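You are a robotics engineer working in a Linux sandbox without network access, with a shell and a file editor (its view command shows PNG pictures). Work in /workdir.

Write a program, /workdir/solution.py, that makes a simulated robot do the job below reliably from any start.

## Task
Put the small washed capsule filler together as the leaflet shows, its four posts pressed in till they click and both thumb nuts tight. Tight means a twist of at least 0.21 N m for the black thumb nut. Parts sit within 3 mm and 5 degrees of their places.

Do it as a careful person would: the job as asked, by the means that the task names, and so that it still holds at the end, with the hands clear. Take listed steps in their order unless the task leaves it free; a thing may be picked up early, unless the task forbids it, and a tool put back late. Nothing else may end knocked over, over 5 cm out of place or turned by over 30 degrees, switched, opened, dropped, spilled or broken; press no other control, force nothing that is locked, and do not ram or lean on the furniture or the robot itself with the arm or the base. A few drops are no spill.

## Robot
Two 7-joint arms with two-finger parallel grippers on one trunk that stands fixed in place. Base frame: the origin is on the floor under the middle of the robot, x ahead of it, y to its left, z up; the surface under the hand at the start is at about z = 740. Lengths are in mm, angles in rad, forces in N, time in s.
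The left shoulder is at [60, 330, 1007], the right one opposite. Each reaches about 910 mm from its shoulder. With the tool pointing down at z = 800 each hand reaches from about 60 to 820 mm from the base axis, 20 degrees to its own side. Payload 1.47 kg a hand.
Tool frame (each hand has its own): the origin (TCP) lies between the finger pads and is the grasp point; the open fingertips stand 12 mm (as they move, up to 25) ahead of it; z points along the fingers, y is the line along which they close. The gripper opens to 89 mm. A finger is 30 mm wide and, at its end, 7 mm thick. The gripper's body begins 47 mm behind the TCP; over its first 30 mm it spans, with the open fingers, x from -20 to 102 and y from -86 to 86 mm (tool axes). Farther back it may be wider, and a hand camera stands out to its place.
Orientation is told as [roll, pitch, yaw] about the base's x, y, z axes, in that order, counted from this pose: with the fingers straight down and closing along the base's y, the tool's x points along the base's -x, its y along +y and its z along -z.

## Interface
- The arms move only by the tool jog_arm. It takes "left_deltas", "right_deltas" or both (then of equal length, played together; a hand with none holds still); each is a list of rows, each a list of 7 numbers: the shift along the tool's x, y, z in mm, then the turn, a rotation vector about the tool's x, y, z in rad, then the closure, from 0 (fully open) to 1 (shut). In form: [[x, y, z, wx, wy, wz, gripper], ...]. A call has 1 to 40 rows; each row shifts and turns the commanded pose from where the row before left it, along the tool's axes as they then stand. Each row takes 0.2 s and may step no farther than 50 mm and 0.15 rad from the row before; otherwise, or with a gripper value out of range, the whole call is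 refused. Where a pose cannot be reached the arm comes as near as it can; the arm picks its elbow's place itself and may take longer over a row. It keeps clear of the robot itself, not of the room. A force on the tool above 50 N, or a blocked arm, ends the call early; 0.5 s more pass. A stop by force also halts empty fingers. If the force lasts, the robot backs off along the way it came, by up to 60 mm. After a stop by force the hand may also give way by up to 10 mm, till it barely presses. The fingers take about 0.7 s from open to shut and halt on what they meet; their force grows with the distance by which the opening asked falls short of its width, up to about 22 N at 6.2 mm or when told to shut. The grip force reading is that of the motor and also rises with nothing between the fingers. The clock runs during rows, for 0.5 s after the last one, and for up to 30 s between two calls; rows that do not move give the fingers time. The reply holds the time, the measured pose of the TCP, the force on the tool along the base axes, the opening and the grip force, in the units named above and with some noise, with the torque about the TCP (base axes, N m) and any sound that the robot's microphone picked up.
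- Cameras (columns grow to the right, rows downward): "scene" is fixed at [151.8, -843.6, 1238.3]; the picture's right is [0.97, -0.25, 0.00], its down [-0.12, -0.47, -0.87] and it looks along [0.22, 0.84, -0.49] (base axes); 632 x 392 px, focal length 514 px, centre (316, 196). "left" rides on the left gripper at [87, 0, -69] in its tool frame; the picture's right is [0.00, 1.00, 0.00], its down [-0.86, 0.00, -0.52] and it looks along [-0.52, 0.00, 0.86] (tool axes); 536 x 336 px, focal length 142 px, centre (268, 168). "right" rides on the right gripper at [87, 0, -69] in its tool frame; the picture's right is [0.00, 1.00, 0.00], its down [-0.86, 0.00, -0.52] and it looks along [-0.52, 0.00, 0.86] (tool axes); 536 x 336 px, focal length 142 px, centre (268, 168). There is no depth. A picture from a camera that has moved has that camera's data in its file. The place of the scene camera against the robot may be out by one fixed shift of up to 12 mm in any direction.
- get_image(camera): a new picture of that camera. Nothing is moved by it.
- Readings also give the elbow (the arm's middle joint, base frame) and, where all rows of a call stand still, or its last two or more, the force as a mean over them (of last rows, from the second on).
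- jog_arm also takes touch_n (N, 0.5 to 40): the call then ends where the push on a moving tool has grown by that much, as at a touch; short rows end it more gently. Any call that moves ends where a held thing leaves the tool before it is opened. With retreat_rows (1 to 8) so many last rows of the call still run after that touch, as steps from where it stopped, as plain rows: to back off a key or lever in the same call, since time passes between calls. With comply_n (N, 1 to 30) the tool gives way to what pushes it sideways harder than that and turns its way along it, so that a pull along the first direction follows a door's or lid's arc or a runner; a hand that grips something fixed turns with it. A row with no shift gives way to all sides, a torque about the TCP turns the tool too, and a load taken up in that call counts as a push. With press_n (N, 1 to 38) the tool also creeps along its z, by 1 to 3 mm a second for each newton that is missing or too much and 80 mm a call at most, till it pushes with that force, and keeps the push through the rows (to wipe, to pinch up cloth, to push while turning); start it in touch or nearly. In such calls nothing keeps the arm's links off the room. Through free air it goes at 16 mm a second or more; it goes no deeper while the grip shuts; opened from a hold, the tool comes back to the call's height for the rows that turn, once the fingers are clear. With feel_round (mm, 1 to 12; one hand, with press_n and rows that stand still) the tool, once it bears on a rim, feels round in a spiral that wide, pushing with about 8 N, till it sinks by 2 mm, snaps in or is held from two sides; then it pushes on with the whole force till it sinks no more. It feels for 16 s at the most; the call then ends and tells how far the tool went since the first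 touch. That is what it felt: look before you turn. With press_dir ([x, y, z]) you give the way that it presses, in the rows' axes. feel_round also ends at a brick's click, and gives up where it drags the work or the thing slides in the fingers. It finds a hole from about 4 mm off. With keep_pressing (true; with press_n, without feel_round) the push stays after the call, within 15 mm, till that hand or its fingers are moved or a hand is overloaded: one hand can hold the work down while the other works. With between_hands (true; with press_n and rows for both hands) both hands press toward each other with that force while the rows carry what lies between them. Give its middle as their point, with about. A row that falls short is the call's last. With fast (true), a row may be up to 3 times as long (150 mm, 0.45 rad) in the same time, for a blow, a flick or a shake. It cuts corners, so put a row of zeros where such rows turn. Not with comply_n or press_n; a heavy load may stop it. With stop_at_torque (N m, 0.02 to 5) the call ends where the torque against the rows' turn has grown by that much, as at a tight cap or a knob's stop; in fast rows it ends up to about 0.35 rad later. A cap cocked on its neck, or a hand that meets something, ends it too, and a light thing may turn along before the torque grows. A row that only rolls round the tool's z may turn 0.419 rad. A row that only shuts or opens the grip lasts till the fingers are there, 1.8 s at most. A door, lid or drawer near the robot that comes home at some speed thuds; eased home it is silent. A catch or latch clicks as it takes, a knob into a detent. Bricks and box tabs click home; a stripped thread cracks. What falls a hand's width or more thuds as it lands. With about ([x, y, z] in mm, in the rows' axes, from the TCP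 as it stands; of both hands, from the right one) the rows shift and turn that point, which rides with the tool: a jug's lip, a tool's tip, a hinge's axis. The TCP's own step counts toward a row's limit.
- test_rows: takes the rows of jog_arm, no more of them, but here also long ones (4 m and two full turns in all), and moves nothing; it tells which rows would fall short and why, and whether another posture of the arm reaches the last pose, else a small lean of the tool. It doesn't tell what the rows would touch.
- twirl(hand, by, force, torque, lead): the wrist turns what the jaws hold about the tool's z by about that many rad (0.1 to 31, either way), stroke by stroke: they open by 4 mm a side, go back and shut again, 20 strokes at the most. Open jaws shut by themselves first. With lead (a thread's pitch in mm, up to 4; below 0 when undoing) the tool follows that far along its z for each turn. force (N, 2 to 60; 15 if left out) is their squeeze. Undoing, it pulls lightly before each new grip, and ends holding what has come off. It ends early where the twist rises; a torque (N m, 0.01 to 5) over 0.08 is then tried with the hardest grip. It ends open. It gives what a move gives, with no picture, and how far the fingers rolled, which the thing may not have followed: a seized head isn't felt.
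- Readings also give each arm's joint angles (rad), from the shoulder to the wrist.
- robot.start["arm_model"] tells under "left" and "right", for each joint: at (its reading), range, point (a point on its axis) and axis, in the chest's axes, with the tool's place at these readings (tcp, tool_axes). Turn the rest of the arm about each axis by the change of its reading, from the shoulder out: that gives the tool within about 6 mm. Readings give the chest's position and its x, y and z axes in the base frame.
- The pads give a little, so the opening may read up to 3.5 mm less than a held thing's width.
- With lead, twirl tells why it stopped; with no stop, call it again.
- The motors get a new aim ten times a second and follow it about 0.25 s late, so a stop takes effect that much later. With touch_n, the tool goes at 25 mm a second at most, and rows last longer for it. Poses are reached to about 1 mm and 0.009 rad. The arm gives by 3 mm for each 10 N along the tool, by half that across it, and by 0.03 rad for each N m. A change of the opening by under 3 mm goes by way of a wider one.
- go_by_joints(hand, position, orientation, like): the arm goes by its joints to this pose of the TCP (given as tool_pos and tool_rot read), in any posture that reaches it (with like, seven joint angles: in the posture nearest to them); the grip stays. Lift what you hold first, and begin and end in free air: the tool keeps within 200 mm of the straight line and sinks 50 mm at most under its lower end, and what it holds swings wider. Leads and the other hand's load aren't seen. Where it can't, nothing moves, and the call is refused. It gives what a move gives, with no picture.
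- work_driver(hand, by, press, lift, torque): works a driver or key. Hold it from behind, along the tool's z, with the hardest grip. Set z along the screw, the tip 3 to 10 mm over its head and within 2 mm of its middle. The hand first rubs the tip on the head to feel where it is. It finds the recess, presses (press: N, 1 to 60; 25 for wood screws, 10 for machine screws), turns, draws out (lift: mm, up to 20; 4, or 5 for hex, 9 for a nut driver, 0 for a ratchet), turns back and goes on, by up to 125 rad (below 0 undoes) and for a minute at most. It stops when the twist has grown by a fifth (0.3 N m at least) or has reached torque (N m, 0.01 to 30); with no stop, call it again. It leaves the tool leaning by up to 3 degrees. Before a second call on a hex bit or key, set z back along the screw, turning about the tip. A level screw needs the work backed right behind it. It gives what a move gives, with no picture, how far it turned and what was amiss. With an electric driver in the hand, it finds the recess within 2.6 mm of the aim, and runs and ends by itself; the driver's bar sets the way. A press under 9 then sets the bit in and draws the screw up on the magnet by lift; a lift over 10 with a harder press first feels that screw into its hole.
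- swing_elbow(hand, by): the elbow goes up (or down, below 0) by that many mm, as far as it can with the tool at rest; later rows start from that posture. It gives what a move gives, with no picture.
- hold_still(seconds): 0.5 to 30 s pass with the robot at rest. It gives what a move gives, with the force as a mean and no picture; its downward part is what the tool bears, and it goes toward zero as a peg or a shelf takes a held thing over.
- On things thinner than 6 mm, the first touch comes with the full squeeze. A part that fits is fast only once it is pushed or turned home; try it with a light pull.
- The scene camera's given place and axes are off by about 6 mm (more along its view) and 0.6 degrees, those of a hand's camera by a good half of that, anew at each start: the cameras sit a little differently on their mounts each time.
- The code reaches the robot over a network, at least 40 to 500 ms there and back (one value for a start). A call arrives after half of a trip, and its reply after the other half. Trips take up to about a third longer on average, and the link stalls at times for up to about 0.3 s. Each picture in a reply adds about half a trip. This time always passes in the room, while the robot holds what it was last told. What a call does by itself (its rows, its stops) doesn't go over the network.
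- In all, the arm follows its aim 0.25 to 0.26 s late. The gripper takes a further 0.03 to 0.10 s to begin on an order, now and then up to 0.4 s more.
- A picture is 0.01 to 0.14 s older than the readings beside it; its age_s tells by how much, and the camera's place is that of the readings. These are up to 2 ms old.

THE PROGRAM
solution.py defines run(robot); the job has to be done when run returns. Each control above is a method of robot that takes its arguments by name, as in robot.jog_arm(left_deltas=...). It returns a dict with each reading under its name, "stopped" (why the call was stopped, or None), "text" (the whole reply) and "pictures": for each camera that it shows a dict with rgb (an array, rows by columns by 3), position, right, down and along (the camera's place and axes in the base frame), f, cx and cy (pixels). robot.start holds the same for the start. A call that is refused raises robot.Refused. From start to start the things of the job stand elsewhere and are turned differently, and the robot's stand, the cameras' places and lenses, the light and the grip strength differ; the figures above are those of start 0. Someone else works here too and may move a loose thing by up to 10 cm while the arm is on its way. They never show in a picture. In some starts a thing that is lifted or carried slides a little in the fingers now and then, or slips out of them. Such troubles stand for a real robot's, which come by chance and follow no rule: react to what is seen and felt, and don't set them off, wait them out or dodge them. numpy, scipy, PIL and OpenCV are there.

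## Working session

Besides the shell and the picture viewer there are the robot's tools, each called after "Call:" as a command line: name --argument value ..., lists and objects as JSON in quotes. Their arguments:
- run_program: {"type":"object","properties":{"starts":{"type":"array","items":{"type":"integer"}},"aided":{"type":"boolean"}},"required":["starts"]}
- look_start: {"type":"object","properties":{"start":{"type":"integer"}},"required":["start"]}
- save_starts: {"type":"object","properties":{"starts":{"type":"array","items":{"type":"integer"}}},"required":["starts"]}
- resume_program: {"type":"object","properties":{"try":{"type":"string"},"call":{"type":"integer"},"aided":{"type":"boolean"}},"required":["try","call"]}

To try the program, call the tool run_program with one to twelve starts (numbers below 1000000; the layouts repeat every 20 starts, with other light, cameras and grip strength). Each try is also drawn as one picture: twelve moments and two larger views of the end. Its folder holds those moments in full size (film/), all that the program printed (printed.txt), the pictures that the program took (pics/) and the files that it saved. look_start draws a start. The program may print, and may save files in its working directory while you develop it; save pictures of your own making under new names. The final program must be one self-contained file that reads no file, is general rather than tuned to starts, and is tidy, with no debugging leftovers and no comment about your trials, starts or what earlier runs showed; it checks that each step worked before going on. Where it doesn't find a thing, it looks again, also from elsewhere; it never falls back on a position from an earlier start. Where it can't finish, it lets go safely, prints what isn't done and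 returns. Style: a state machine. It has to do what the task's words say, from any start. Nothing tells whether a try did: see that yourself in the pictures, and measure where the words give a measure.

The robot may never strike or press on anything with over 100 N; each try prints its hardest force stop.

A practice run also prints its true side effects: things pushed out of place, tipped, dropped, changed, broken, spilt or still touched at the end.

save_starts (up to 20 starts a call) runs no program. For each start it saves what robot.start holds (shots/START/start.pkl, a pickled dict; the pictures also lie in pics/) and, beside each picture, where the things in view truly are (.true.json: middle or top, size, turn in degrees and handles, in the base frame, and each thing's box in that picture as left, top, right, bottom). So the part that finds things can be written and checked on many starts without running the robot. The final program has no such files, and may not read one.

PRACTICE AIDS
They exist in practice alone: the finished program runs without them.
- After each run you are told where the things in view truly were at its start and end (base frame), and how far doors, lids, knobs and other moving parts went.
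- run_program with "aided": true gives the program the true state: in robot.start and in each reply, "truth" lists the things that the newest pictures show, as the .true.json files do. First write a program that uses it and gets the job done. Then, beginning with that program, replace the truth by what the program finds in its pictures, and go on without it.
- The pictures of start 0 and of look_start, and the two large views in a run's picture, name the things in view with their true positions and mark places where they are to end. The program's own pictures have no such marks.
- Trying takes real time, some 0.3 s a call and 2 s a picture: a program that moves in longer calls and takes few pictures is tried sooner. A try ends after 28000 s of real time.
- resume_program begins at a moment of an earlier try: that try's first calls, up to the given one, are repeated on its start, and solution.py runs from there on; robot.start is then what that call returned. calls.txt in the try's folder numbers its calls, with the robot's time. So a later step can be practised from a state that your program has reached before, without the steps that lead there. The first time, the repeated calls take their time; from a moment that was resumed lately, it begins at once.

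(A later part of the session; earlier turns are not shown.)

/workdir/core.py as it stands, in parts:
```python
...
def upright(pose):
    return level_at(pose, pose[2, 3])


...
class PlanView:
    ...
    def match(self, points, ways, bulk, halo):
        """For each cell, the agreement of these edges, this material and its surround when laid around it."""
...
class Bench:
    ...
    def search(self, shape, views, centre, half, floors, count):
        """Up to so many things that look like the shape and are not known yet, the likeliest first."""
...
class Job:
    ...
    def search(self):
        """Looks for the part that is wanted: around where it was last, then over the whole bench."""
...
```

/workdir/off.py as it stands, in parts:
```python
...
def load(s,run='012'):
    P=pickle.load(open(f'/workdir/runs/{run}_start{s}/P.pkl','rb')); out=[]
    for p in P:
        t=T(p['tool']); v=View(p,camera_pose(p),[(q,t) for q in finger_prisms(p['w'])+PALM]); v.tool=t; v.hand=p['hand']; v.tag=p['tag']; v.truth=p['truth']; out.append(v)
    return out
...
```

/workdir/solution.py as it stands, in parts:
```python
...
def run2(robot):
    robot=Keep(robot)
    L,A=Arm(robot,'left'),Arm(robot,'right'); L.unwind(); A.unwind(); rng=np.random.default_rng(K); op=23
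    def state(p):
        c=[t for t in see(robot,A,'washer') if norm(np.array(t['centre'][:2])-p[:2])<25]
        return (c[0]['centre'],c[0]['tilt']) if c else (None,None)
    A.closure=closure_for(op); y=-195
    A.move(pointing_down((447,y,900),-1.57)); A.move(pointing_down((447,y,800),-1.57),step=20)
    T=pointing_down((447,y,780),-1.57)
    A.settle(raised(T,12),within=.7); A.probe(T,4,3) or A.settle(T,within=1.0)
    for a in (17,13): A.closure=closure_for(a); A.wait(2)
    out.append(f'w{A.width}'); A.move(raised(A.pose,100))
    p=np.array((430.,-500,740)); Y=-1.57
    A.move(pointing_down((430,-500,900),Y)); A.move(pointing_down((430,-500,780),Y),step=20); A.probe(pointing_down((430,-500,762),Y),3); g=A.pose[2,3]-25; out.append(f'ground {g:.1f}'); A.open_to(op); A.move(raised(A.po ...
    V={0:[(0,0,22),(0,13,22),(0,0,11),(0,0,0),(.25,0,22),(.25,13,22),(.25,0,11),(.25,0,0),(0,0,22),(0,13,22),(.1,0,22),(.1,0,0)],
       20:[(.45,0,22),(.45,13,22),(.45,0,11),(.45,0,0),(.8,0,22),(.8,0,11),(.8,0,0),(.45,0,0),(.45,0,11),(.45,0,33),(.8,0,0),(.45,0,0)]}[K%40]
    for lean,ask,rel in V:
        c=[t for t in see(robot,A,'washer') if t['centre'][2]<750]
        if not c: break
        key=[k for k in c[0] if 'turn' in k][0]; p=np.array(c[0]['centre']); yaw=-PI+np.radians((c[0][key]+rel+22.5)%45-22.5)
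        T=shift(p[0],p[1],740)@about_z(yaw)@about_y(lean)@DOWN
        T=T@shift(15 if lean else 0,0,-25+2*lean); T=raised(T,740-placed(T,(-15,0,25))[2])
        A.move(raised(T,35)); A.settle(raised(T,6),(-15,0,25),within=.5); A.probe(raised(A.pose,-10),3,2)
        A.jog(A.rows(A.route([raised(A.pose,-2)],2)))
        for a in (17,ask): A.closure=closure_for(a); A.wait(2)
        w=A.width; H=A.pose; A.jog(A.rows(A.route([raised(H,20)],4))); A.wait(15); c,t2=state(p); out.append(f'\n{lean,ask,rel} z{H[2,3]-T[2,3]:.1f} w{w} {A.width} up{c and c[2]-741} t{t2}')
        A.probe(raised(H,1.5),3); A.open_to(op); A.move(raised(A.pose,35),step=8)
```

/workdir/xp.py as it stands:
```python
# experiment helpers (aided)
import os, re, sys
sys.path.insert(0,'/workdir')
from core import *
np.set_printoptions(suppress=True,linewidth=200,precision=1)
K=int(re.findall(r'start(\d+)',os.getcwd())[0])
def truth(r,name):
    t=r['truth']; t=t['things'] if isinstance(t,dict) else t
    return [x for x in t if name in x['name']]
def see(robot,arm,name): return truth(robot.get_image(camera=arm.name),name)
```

```bash
cd /workdir && python -c "
import json,glob
d=json.load(open(sorted(glob.glob('shots/0/pics/*scene*true.json'))[0])); t=d['things'] if isinstance(d,dict) else d
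print([x for x in t if 'washer' in x['name']][:1])
for s in range(20):
    d=json.load(open(sorted(glob.glob(f'shots/{s}/pics/*scene*true.json'))[0])); t=d['things'] if isinstance(d,dict) else d
    print([[v for k,v in x.items() if k in ('yaw','turn','turned','angle')] for x in t if 'washer' in x['name']],end=' ')
"
```

```text
[{'name': 'steel washer', 'centre': [447.0, -155.0, 761.0], 'size': [16.0, 16.0, 2.0], 'yaw': -90.0, 'tilt': 0, 'foot_top_z': [760.0, 761.0], 'box': [380, 219, 389, 225]}]
[[-90.0], [-90.0]] [[-90.0], [-90.0]] [[-90.0], [-90.0]] [[-90.0]] [] [[-90.0], [-90.0]] [[-90.0], [-90.0]] [[-90.0], [-90.0]] [[-90.0]] [[-90.0], [-90.0]] [[-90.0], [-90.0]] [[-90.0], [-90.0]] [[-90.0]] [[-90.0], [-90.0]] [[-90.0], [-90.0]] [[-90.0], [-90.0]] [[-90.0]] [[-90.0], [-90.0]] [[-90.0], [-90.0]] [] 
```

```bash
cd /workdir && sed -i "s/key=\[k for k in c\[0\] if 'turn' in k\]\[0\]/key='yaw'/" solution.py
```

```text
(no output)
```

Call:
run_program --starts '[0,20]' --aided true

```text
start 0: the program ran to its end; ended at 283 s after 203 calls; force stops 0; side effects: none; picture: runs/027_start0/film.png
truly, at the start (base frame, mm): coil spring middle [447.0, -358.0, 750.0], turned -159.0 degrees; coil spring middle [452.0, -269.0, 762.0], turned 39.0 degrees; coil spring middle [574.0, -269.0, 750.0], turned -166.0 degrees; coil spring middle [344.0, 12.0, 762.0], turned -73.0 degrees; ejector plate middle [537.0, 313.0, 760.0], turned -17.0 degrees; long hole plate middle [285.0, 10.0, 770.0], turned -90.0 degrees; small middle plate middle [275.0, 235.0, 768.0], turned -90.0 degrees; small capping plate middle [377.0, 235.0, 769.0], turned -90.0 degrees; small guard frame middle [344.0, -374.0, 752.0], turned -135.0 degrees; steel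 washer middle [447.0, -155.0, 761.0], turned -90.0 degrees; steel washer middle [447.0, -195.0, 761.0], turned -90.0 degrees; small blue tamper middle [510.0, -215.0, 770.0], turned -90.0 degrees; white scraper card middle [525.0, 10.0, 779.0], turned -90.0 degrees; guide post middle [345.0, -155.0, 795.0], turned -90.0 degrees; guide post middle [345.0, -195.0, 795.0], turned -90.0 degrees; guide post middle [345.0, -235.0, 795.0], turned -90.0 degrees
truly, at the end (base frame, mm): coil spring middle [447.0, -358.0, 750.0], turned -159.0 degrees; coil spring middle [452.0, -269.0, 762.0], turned 39.0 degrees; coil spring middle [574.0, -269.0, 750.0], turned -166.0 degrees; coil spring middle [344.0, 12.0, 762.0], turned -73.0 degrees; ejector plate middle [537.0, 313.0, 760.0], turned -17.0 degrees; long hole plate middle [285.0, 10.0, 770.0], turned -90.0 degrees; small middle plate middle [275.0, 235.0, 768.0], turned -90.0 degrees; small capping plate middle [377.0, 235.0, 769.0], turned -90.0 degrees; small guard frame middle [344.0, -374.0, 752.0], turned -135.0 degrees; steel washer middle [447.0, -155.0, 761.0], turned -90.0 degrees; steel washer middle [434.0, -515.0, 741.0], turned -103.0 degrees; small blue tamper middle [510.0, -215.0, 770.0], turned -90.0 degrees; white scraper card middle [525.0, 10.0, 779.0], turned -90.0 degrees; guide post middle [345.0, -155.0, 795.0], turned -90.0 degrees; guide post middle [345.0, -195.0, 795.0], turned -90.0 degrees; guide post middle [345.0, -235.0, 795.0], turned -90.0 degrees
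w16.0 ground 740.3 
(0, 0, 22) z1.1 w0.1 0.1 up0.0 t0 
(0, 13, 22) z0.5 w13.9 12.3 up0.0 t0 
(0, 0, 11) z0.8 w0.0 0.0 up0.0 t0 
(0, 0, 0) z0.5 w0.0 0.0 up0.0 t0 
(0.25, 0, 22) z0.3 w14.6 14.6 up18.0 t0 
(0.25, 13, 22) z0.2 w14.4 14.4 up18.0 t0 
(0.25, 0, 11) z0.2 w0.0 0.0 up0.0 t0 
(0.25, 0, 0) z1.1 w3.2 0.0 up0.0 t0 
(0, 0, 22) z0.8 w0.2 0.2 up0.0 t0 
(0, 13, 22) z1.3 w11.6 12.9 up0.0 t0 
(0.1, 0, 22) z0.0 w14.3 14.3 up18.0 t1 
(0.1, 0, 0) z0.8 w0.0 0.0 up0.0 t0

start 20: the program ran to its end; ended at 292 s after 199 calls; force stops 0; side effects: none; picture: runs/027_start20/film.png
truly, at the start (base frame, mm): coil spring middle [447.0, -358.0, 750.0], turned -159.0 degrees; coil spring middle [452.0, -269.0, 762.0], turned 39.0 degrees; coil spring middle [574.0, -269.0, 750.0], turned -166.0 degrees; coil spring middle [344.0, 12.0, 762.0], turned -73.0 degrees; ejector plate middle [537.0, 313.0, 760.0], turned -17.0 degrees; long hole plate middle [285.0, 10.0, 770.0], turned -90.0 degrees; small middle plate middle [275.0, 235.0, 768.0], turned -90.0 degrees; small capping plate middle [377.0, 235.0, 769.0], turned -90.0 degrees; small guard frame middle [344.0, -374.0, 752.0], turned -135.0 degrees; steel washer middle [447.0, -155.0, 761.0], turned -90.0 degrees; steel washer middle [447.0, -195.0, 761.0], turned -90.0 degrees; small blue tamper middle [510.0, -215.0, 770.0], turned -90.0 degrees; white scraper card middle [525.0, 10.0, 779.0], turned -90.0 degrees; guide post middle [345.0, -155.0, 795.0], turned -90.0 degrees; guide post middle [345.0, -195.0, 795.0], turned -90.0 degrees; guide post middle [345.0, -235.0, 795.0], turned -90.0 degrees
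truly, at the end (base frame, mm): coil spring middle [447.0, -358.0, 750.0], turned -159.0 degrees; coil spring middle [452.0, -269.0, 762.0], turned 39.0 degrees; coil spring middle [574.0, -269.0, 750.0], turned -166.0 degrees; coil spring middle [344.0, 12.0, 762.0], turned -73.0 degrees; ejector plate middle [537.0, 313.0, 760.0], turned -17.0 degrees; long hole plate middle [285.0, 10.0, 770.0], turned -90.0 degrees; small middle plate middle [275.0, 235.0, 768.0], turned -90.0 degrees; small capping plate middle [377.0, 235.0, 769.0], turned -90.0 degrees; small guard frame middle [344.0, -374.0, 752.0], turned -135.0 degrees; small blue tamper middle [510.0, -215.0, 770.0], turned -90.0 degrees; white scraper card middle [525.0, 10.0, 779.0], turned -90.0 degrees; guide post middle [345.0, -155.0, 795.0], turned -90.0 degrees; guide post middle [345.0, -195.0, 795.0], turned -90.0 degrees; guide post middle [345.0, -235.0, 795.0], turned -90.0 degrees; guide post middle [345.0, -275.0, 795.0], turned -90.0 degrees; black thumb nut middle [496.0, -365.0, 748.0], turned 161.0 degrees
w15.7 ground 740.3 
(0.45, 0, 22) z0.3 w14.3 14.3 up17.0 t0 
(0.45, 13, 22) z0.2 w14.9 14.9 up17.0 t0 
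(0.45, 0, 11) z-0.0 w0.0 0.0 up0.0 t0 
(0.45, 0, 0) z0.3 w0.2 0.2 up0.0 t0 
(0.8, 0, 22) z-0.4 w1.3 1.3 up25.0 t90 
(0.8, 0, 11) z-0.4 w1.7 1.7 up25.0 t90 
(0.8, 0, 0) z-0.4 w1.5 1.5 up25.0 t90 
(0.45, 0, 0) z-0.2 w1.8 1.8 up24.0 t90 
(0.45, 0, 11) z-0.3 w1.5 1.5 up25.0 t90 
(0.45, 0, 33) z-0.4 w1.6 1.6 up24.0 t90 
(0.8, 0, 0) z-0.1 w1.4 1.4 up25.0 t90 
(0.45, 0, 0) z-0.3 w1.3 1.3 up25.0 t90
```

```bash
cd /workdir
python - <<'E'
import glob,re
for f in sorted(glob.glob('runs/01[5-8]*/log.txt')):
    L=open(f).read().splitlines(); cur=None
    for l in L:
        m=re.match(r'\[\d+ \d+s\] ([A-Z_]+) ?(.*?)( cpu|$)',l)
        if m:
            if cur and any(c[0] in 'PF' for c in cur[1]) and cur[0]!='long plate' and not (cur[0]=='post' and not any(c[0]=='F' for c in cur[1])): print(f[5:16],cur[0],' '.join(cur[1]))
            cur=(m.group(2),[]) if m.group(1)=='SEAT' else None
        elif cur and 'jog' in l:
            z=re.search(r'\[\s*([\d.]+)\s+(-?[\d.]+)\s+([\d.]+)\s*\]',l).group(3)
            if 'feel_round' in l: cur[1].append('F'+z+(re.search(r"'stopped': '[^:]*: (.{22})",l).group(1).replace(' ','_') if 'stopped' in l else '_timeout'))
            elif 'press_n' in l: cur[1].append('P'+z)
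            elif 'touch_n' in l: cur[1].append(('t' if 'stopped' in l else 'free')+z)
E
```

```text
016_start4/ washer free847.6 t846.1 F832.it_sank_and_bears_agai
016_start4/ thumb nut free854.4 t846.2 F835.it_sank_and_bears_agai
016_start4/ thumb nut free855. t850.8 F844._timeout
016_start4/ thumb nut free854. t850.7 F843.8_timeout
016_start4/ thumb nut free855.1 t850.5 F843.8_timeout
016_start6/ post free856.8 t850.6 F841.5it_sank_and_bears_agai free841.5
016_start9/ spring free866.5 t837.9 F798.3it_sank_and_bears_agai
016_start9/ washer free848.5 t845.3 F839.7it_sank_and_bears_agai t839.6 F832.3it_sank_and_bears_agai
017_start4/ thumb nut free854.2 t852.8 P852.8 F845.it_sank_and_bears_agai
018_start19 post t866.2 t866. P865.7 F863.5_timeout t863.6 P863.5 F861._timeout P860.7
018_start2/ spring free874.6 t865.6 P857. t808.6
018_start6/ spring free876.2 t857. P849.5 free802.2
018_start6/ washer free845.7 t840.8 P837.6 t835.4
018_start6/ thumb nut free853.9 t849.1 P842.3
018_start6/ thumb nut free858.8 t855.9 P849.1
018_start6/ scraper card free827.7 t826.6 P826.3 F816.7it_sank_and_bears_agai
```

```bash
cd /workdir && wc -l src/*.py && cat build.sh && cat src/a_head.py src/b_solids.py src/c_parts.py
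```

```text
  122 src/a_head.py
  148 src/b_solids.py
  145 src/c_parts.py
  258 src/d_vision.py
   67 src/e_search.py
  209 src/f_bench.py
  213 src/g_arm.py
  191 src/h_plan.py
  571 src/i_job.py
 1924 total
#!/bin/sh
cd /workdir && cat src/[a-z]_*.py > core.py && python3 -m py_compile core.py || exit 1
case "$1" in dev) cat core.py dev_tail.py > solution.py;; final) cp core.py solution.py;; esac
"""Assembles the small capsule filler in the order of its leaflet.

Lengths are in mm, angles in rad, forces in N.  A pose is a 4x4 matrix.
"""
import copy
import enum
import functools
import itertools
from dataclasses import dataclass, field, replace

import cv2
import numpy as np
from scipy import ndimage
from scipy.optimize import least_squares
from scipy.spatial.transform import Rotation

PI = np.pi
UP = np.array([0.0, 0.0, 1.0])
HANDS = ("left", "right")


# ---------------------------------------------------------------- geometry

def frame(at=(0, 0, 0), turn=(0, 0, 0)):
    """The pose with this origin and this rotation vector (or arrays of them)."""
    at, turn = np.broadcast_arrays(np.asarray(at, float), np.asarray(turn, float))
    pose = np.zeros(at.shape[:-1] + (4, 4))
    pose[..., :3, :3] = Rotation.from_rotvec(turn.copy()).as_matrix()
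    pose[..., :3, 3] = at
    pose[..., 3, 3] = 1
    return pose


def shift(x, y, z):
    return frame((x, y, z))


def about_x(angle):
    return frame(turn=(angle, 0, 0))


def about_y(angle):
    return frame(turn=(0, angle, 0))


def about_z(angle):
    return frame(turn=(0, 0, angle))


def inv(pose):
    return np.linalg.inv(pose)


def turned(pose, vectors):
    return np.asarray(vectors, float) @ np.swapaxes(pose[..., :3, :3], -1, -2)


def placed(pose, points):
    origin = pose[:3, 3] if pose.ndim == 2 else pose[:, None, :3, 3]
    return turned(pose, points) + origin


def moved_to(pose, at):
    pose = pose.copy()
    pose[:3, 3] = at
    return pose


def raised(pose, by):
    return shift(0, 0, by) @ pose


def turn_of(pose):
    return Rotation.from_matrix(pose[..., :3, :3]).as_rotvec()


def norm(vectors):
    return np.linalg.norm(vectors, axis=-1)


def unit(vectors):
    return vectors / np.maximum(norm(vectors), 1e-9)[..., None]


def dot(a, b):
    return np.einsum("...i,...i->...", a, b)


def distance(a, b):
    return norm(a[:3, 3] - b[:3, 3])


def wrap(angle):
    return (angle + PI) % (2 * PI) - PI


def tilt(pose):
    """The angle between a pose's z and the vertical."""
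    return np.arccos(np.clip(pose[2, 2], -1, 1))


def heading(pose):
    """The turn about the vertical that is left when a pose is stood upright."""
    return np.arctan2(pose[1, 0] - pose[0, 1], pose[0, 0] + pose[1, 1])


def level_at(pose, z):
    return frame((*pose[:2, 3], z), (0, 0, heading(pose)))


def upright(pose):
    return level_at(pose, pose[2, 3])


DOWN = about_y(PI)


def pointing_down(at, yaw):
    """The tool's pose with the fingers straight down."""
    return frame(at, (0, 0, yaw)) @ DOWN


# ---------------------------------------------------------------- solids

@dataclass(frozen=True)
class Prism:
    """An upright prism with rounded corners, in the frame of its part."""
    x: float
    y: float
    half_x: float
    half_y: float
    low: float
    high: float
    radius: float = 0.0

    @property
    def is_round(self):
        return self.radius == self.half_x == self.half_y

    def outline(self, z, spacing):
        """Points of the outline at this height, and its direction at each."""
        if self.is_round:
            count = int(max(8, 2 * PI * self.radius / min(spacing, 4)))
            angle = np.arange(count) * 2 * PI / count
            out = np.stack([np.cos(angle), np.sin(angle), 0 * angle], 1)
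            return self.radius * out + (self.x, self.y, z), np.cross(UP, out)
        points, ways = [], []
        for side in (-1, 1):
            for step in spaced(self.half_y - self.radius, spacing):
                points.append((side * self.half_x, step, 0))
                ways.append((0, 1, 0))
            for step in spaced(self.half_x - self.radius, spacing):
                points.append((step, side * self.half_y, 0))
                ways.append((1, 0, 0))
        return np.array(points, float) + (self.x, self.y, z), np.array(ways, float)

    def flanks(self, eye, spacing):
        """Points of the upright lines along which an eye's rays graze a cylinder, or of a sharp prism's corners."""
        if self.is_round:
            toward = np.array([eye[0] - self.x, eye[1] - self.y, 0])
            lean, toward = min(self.radius / max(norm(toward), 1e-9), 1), unit(toward)
            feet = [self.radius * (lean * toward + side * np.sqrt(1 - lean ** 2) * np.cross(UP, toward))
                    for side in (-1, 1)]
        elif self.radius == 0:
            feet = [np.array([a * self.half_x, b * self.half_y, 0]) for a in (-1, 1) for b in (-1, 1)]
        else:
            feet = []
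        heights = (self.low + self.high) / 2 + spaced((self.high - self.low) / 2, spacing)
        points = np.array([foot + (self.x, self.y, z) for foot in feet for z in heights]).reshape(-1, 3)
        return points, np.tile(UP, (len(points), 1))

    def grid(self, spacing):
        """A lattice of points that fills the prism up to its faces, and which of them lie on one."""
        half = np.array([self.half_x, self.half_y, (self.high - self.low) / 2])
        axes = [np.linspace(-h, h, int(np.ceil(2 * h / spacing)) + 1) for h in half]
        points = np.stack(np.meshgrid(*axes), -1).reshape(-1, 3)
        outside = np.isclose(np.abs(points), half).any(1)
        if self.is_round:
            points[:, :2] *= np.minimum(1, self.radius / np.maximum(norm(points[:, :2]), 1e-9))[:, None]
        return points + (self.x, self.y, (self.low + self.high) / 2), outside


def spaced(half, spacing):
    count = int(max(1, round(2 * half / spacing)))
    return (np.arange(count) + 0.5) * 2 * half / count - half


def cylinder(x, y, radius, low, high):
    return Prism(x, y, radius, radius, low, high, radius)


def skin(prisms, spacing):
    return np.vstack([points[outside] for points, outside in (prism.grid(spacing) for prism in prisms)])


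class Solids:
    """Prisms at their places in the room."""

    def __init__(self, items):
        self.items = list(items)
        prisms = [prism for prism, _ in self.items]
        middles = [pose @ shift(p.x, p.y, (p.low + p.high) / 2) for p, pose in self.items]
        self.into = inv(np.array(middles).reshape(-1, 4, 4))
        self.half = np.array([(p.half_x, p.half_y, (p.high - p.low) / 2) for p in prisms]).reshape(-1, 1, 3)
        self.radius = np.array([p.radius for p in prisms]).reshape(-1, 1)
        self.round = np.array([p.is_round for p in prisms], bool).reshape(-1, 1)

    def gaps(self, points, steep=1.0):
        """Distances from each prism to each point, below zero inside; those along its axis count steep-fold."""
        beyond = np.abs(placed(self.into, points)) - self.half
        flat = beyond[..., :2] + self.radius[..., None]
        aside = norm(np.maximum(flat, 0)) + np.minimum(flat.max(-1), 0) - self.radius
        above = beyond[..., 2] * steep
        return np.hypot(np.maximum(aside, 0), np.maximum(above, 0)) + np.minimum(np.maximum(aside, above), 0)

    def near(self, point, reach):
        return Solids(itertools.compress(self.items, self.gaps([point])[:, 0] < reach))

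    def first_hits(self, origins, ends, shrink=0.0):
        """At which share of its length each line first meets a prism; infinite where it meets none."""
        start = placed(self.into, np.atleast_2d(origins))
        way = placed(self.into, ends) - start + 1e-9
        half = self.half - shrink
        one, other = (-half - start) / way, (half - start) / way
        enter, leave = np.minimum(one, other).max(-1), np.maximum(one, other).min(-1)
        a, b = dot(way[..., :2], way[..., :2]), dot(start[..., :2], way[..., :2])
        square = b * b - a * (dot(start[..., :2], start[..., :2]) - half[..., 0] ** 2)
        root = np.sqrt(np.maximum(square, 0))
        enter = np.where(self.round, np.maximum(enter, (-b - root) / a), enter)
        leave = np.where(self.round, np.minimum(leave, (-b + root) / a), leave)
        return np.where((enter < leave) & (enter > 0), enter, np.inf).min(0, initial=np.inf)

    def hide(self, eye, points):
        return self.first_hits(eye, points, shrink=0.3) < 1

    def heights(self, points):
        """The height of the uppermost surface at each point's x and y."""
        sky = np.asarray(points, float) * (1, 1, 0) + (0, 0, 2000)
        return 2000 - 2000 * np.minimum(self.first_hits(sky, sky * (1, 1, 0)), 1)


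# ---------------------------------------------------------------- the gripper

OPEN = 89.0


def tip_depth(width):
    """How far the fingertips stand ahead of the TCP at this opening."""
    return np.sqrt(55 ** 2 - (35.5 - (OPEN - width) / 2) ** 2) - 30


def finger_prisms(width):
    tip = tip_depth(width)
    steps = [(0, 7, 0, 10), (0, 13, 10, 40), (0, 25, 36, 52), (6, 38, 48, 64), (18, 52, 59, 90)]
    return [Prism(0, side * (width + inner + outer) / 2, 15, (outer - inner) / 2, tip - far, tip - close)
            for inner, outer, close, far in steps for side in (-1, 1)]


PALM = [Prism(0, 0, 30, 54, -70, -47), Prism(0, 0, 37, 54, -130, -70), Prism(-44, 0, 14, 18, -122, -80)]
CAMERA_BOX = [Prism(93.5, 0, 18.5, 14, -105, -65), Prism(60, 0, 25, 8, -130, -92)]
WRIST = [cylinder(0, 0, 62, -260, -130)]
BODY_SKIN = np.vstack([skin(PALM + CAMERA_BOX, 9), skin(WRIST, 25)])


@functools.lru_cache(maxsize=64)
def gripper_skin(width):
    fingers = finger_prisms(width)
    return np.vstack([skin(fingers[:4], 4), skin(fingers[4:], 8), BODY_SKIN])


# ---------------------------------------------------------------- the parts

FLIP = about_x(PI)
ON_ITS_SIDE = about_y(PI / 2)


@dataclass(eq=False)
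class Shape:
    """A kind of thing.  Its frame lies in the middle of its underside, with y along its longer side.

    turns:   how many turns about its z leave it the same.
    rests:   the attitudes in which it can lie on a flat surface.
    spacing: the distance between the points that stand for its edges.
    faint:   the merit under which the pictures are taken not to show it.
    repeats: shifts after which it looks much the same.
    covers:  those of its prisms that are of another colour.
    """
    name: str
    colour: str
    prisms: list
    holes: list = field(default_factory=list)
    studs: list = field(default_factory=list)
    turns: int = 2
    reversible: bool = False
    rests: tuple = (np.eye(4),)
    spacing: float = 7.0
    faint: float = 0.6
    repeats: tuple = ()
    covers: list = field(default_factory=list)

    def __post_init__(self):
        rims = [prism.outline(z, self.spacing) for prism in self.prisms + self.holes for z in (prism.low, prism.high)]
        rims += [prism.outline(prism.high, self.spacing) for prism in self.studs]
        self.rims, self.rim_ways = (np.vstack(column) for column in zip(*rims))
        self.height = max(prism.high for prism in self.prisms + self.studs)
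        self.middle = np.array([0, 0, self.height / 2])
        self.size = norm(self.rims - self.middle).max()
        self.skin = skin(self.prisms + self.studs, max(4, self.size / 15))
        self.skin = self.material_among(self.skin)
        cloud = np.random.default_rng(0).uniform(self.skin.min(0), self.skin.max(0), (2000, 3))
        self.bulk = self.material_among(cloud)[:60]
        cloud = np.random.default_rng(0).uniform(self.skin.min(0) - 7, self.skin.max(0) + 7, (2000, 3))
        away = Solids(self.at(np.eye(4))).gaps(cloud).min(0)
        self.halo = cloud[(away > 3.5) & (away < 7)][:150]

    def material_among(self, points):
        inside = Solids(self.at(np.eye(4))).gaps(points).min(0) < 0.01
        hollow = Solids((hole, np.eye(4)) for hole in self.holes).gaps(points).min(0, initial=1) < 0.01
        return points[inside & ~hollow]

    def at(self, pose):
        return [(prism, pose) for prism in self.prisms + self.studs]

    def contour(self, eye):
        """All edges that might show to an eye at this place in the shape's frame."""
        lines = [(self.rims, self.rim_ways)] + [prism.flanks(eye, 0.6 * self.spacing) for prism in self.prisms]
        return tuple(np.vstack(column) for column in zip(*lines))

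    def surround(self, eye):
        """Points that such an eye sees just beside the shape."""
        grown = Solids(self.at(np.eye(4))).first_hits(eye, self.halo, shrink=-2.5)
        return self.halo[np.isinf(grown)]

    def symmetries(self):
        turns = [about_z(2 * PI * k / self.turns) for k in range(self.turns)]
        flipped = [turn @ shift(0, 0, self.height) @ FLIP for turn in turns]
        return turns + flipped if self.reversible else turns


POST_SPOTS = [(x, y) for y in (-70, 70) for x in (18, -18)]
STUD_SPOTS = [(0, -112), (0, 112)]
CAPSULE_SPOTS = [(13 * i, 13 * (j - 3.5)) for i in (-1, 0, 1) for j in range(8)]
# A plate's holes repeat, so it looks much the same when shifted by their pitch.
HOLE_PITCHES = tuple(shift(13 * i, 13 * j, 0) for i, j in [(-1, 0), (1, 0), (0, -1), (0, 1), (0, -2), (0, 2)])
BASE_TOP = 17.7
STUD_TOP = 70.0
TENON = 11.5
THREAD_PITCH = 1.25


def bores(spots, radius, high):
    return [cylinder(x, y, radius, 0, high) for x, y in spots]


def plate(name, colour, half_length, thickness, holes, **more):
    return Shape(name, colour, [Prism(0, 0, 29, half_length, 0, thickness, 6)],
                 holes + bores(POST_SPOTS, 5.3, thickness), repeats=HOLE_PITCHES, **more)


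@functools.lru_cache(maxsize=None)
def stacked(layers):
    """The base as one shape with these plates, each given with the height of its underside."""
    def lifted(kind, some=((BASE, 0),) + layers):
        return [replace(prism, low=prism.low + z, high=prism.high + z) for shape, z in some
                for prism in getattr(shape, kind)]

    covers = lifted("prisms", [(shape, z) for shape, z in layers if shape.colour != BASE.colour])
    return Shape("filler", BASE.colour, lifted("prisms"), lifted("holes"), turns=1, repeats=HOLE_PITCHES, covers=covers)


ROUND = dict(turns=24, rests=(np.eye(4), ON_ITS_SIDE))
BASE = Shape("base", "green",
             [Prism(-9, 0, 49, 130, 0, BASE_TOP, 6), Prism(-47, 0, 6, 40, BASE_TOP, 27.5)]
             + [cylinder(x, y, 3.75, BASE_TOP, STUD_TOP) for x, y in STUD_SPOTS],
             bores(POST_SPOTS, 4.1, BASE_TOP) + [Prism(-47, 0, 2.4, 36.1, BASE_TOP, 27.5)], turns=1)
POST = Shape("post", "steel", [cylinder(0, 0, 4, 0, TENON), cylinder(0, 0, 5, TENON, 79)],
             studs=[cylinder(0, 0, 2.2, 79, 87)], faint=0.35, **ROUND)
EJECTOR = plate("ejector plate", "black", 82, 5, [], studs=[cylinder(x, y, 2.5, 5, 17) for x, y in CAPSULE_SPOTS])
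SPRING = Shape("spring", "coil", [cylinder(0, 0, 7.5, 0, 20)], bores([(0, 0)], 5.7, 20), reversible=True,
               faint=0.75, **ROUND)
LONG_PLATE = plate("long plate", "green", 126, 12, bores(CAPSULE_SPOTS, 3.9, 12) + bores(STUD_SPOTS, 4.3, 12))
WASHER = Shape("washer", "steel", [cylinder(0, 0, 8, 0, 1.6)], bores([(0, 0)], 4.2, 1.6), turns=24, faint=0.5)
NUT = Shape("thumb nut", "black", [cylinder(0, 0, 13.7, 0, 16)], bores([(0, 0)], 4, 16), reversible=True,
            faint=0.85, **ROUND)
MIDDLE_PLATE = plate("middle plate", "orange", 82, 8, bores(CAPSULE_SPOTS, 4.05, 8))
CAPPING_PLATE = plate("capping plate", "green", 82, 10, bores(CAPSULE_SPOTS, 4.05, 10))
GUARD_FRAME = plate("guard frame", "cream", 82, 12, [Prism(0, 0, 21.7, 55.6, 0, 12)])
CARD = Shape("scraper card", "none", [Prism(0, 0, 1.2, 35, 0, 42), Prism(0, 0, 4, 35, 42, 53.5)], spacing=5,
             faint=0.25)
TAMPER = Shape("tamper", "blue", [Prism(0, 0, 20, 54, 8, 13, 3), Prism(0, 0, 6, 29, 13, 36, 2)],
               studs=[Prism(0, 0, 15.5, 48, 0, 8)], spacing=5)

BOARD_TOP = 12.0
BOARD = Shape("board", "none",
              [Prism(0, 0, 160, 315, 0, BOARD_TOP), Prism(-40, -225, 15, 76, BOARD_TOP, 34),
               Prism(140, 0, 10, 30, BOARD_TOP, 23)]
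              + [Prism(x, y + side * 30, 28, 4, BOARD_TOP, 24) for side in (-1, 1)
                 for x, y in [(-115, -225), (-110, 225), (-8, 225), (95, 225)]],
              studs=[cylinder(12, y, 4.5, BOARD_TOP, 21) for y in (-165, -205, -245, -285)]
              + [cylinder(62, y, 3, BOARD_TOP, top) for y, top in ((-165, 24), (-205, 24), (-243, 18), (-289, 18))],
              turns=1, spacing=12)
LEAFLET = Shape("leaflet", "cream", [Prism(1, 0, 1, 210, 0, 297)], turns=1, spacing=20)
TABLE = Prism(0, 0, 3000, 3000, -60, 0)

# Where the board's racks keep the parts, and where the leaflet is propped up behind it: where to look first.
RACKED = [(BASE, shift(60, 0, 12)), (LONG_PLATE, shift(-100, 0, 24)), (MIDDLE_PLATE, shift(-110, 225, 24)),
          (CAPPING_PLATE, shift(-8, 225, 24)), (EJECTOR, shift(95, 225, 24)), (GUARD_FRAME, shift(-115, -225, 24)),
          (TAMPER, shift(125, -225, 12)), (CARD, shift(140, 0, 12))] \
    + [(POST, shift(-40, y, 12)) for y in (-165, -205, -245, -285)] \
    + [(WASHER, shift(62, y, 20)) for y in (-165, -205)]
KIT = Shape("kit", "green", [replace(shape.prisms[0], x=shape.prisms[0].x + pose[0, 3], y=pose[1, 3], low=pose[2, 3],
                                     high=pose[2, 3] + shape.prisms[0].high) for shape, pose in RACKED[:4]], turns=1)
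PROPPED = shift(225, 10, 6) @ about_y(PI / 6)
```

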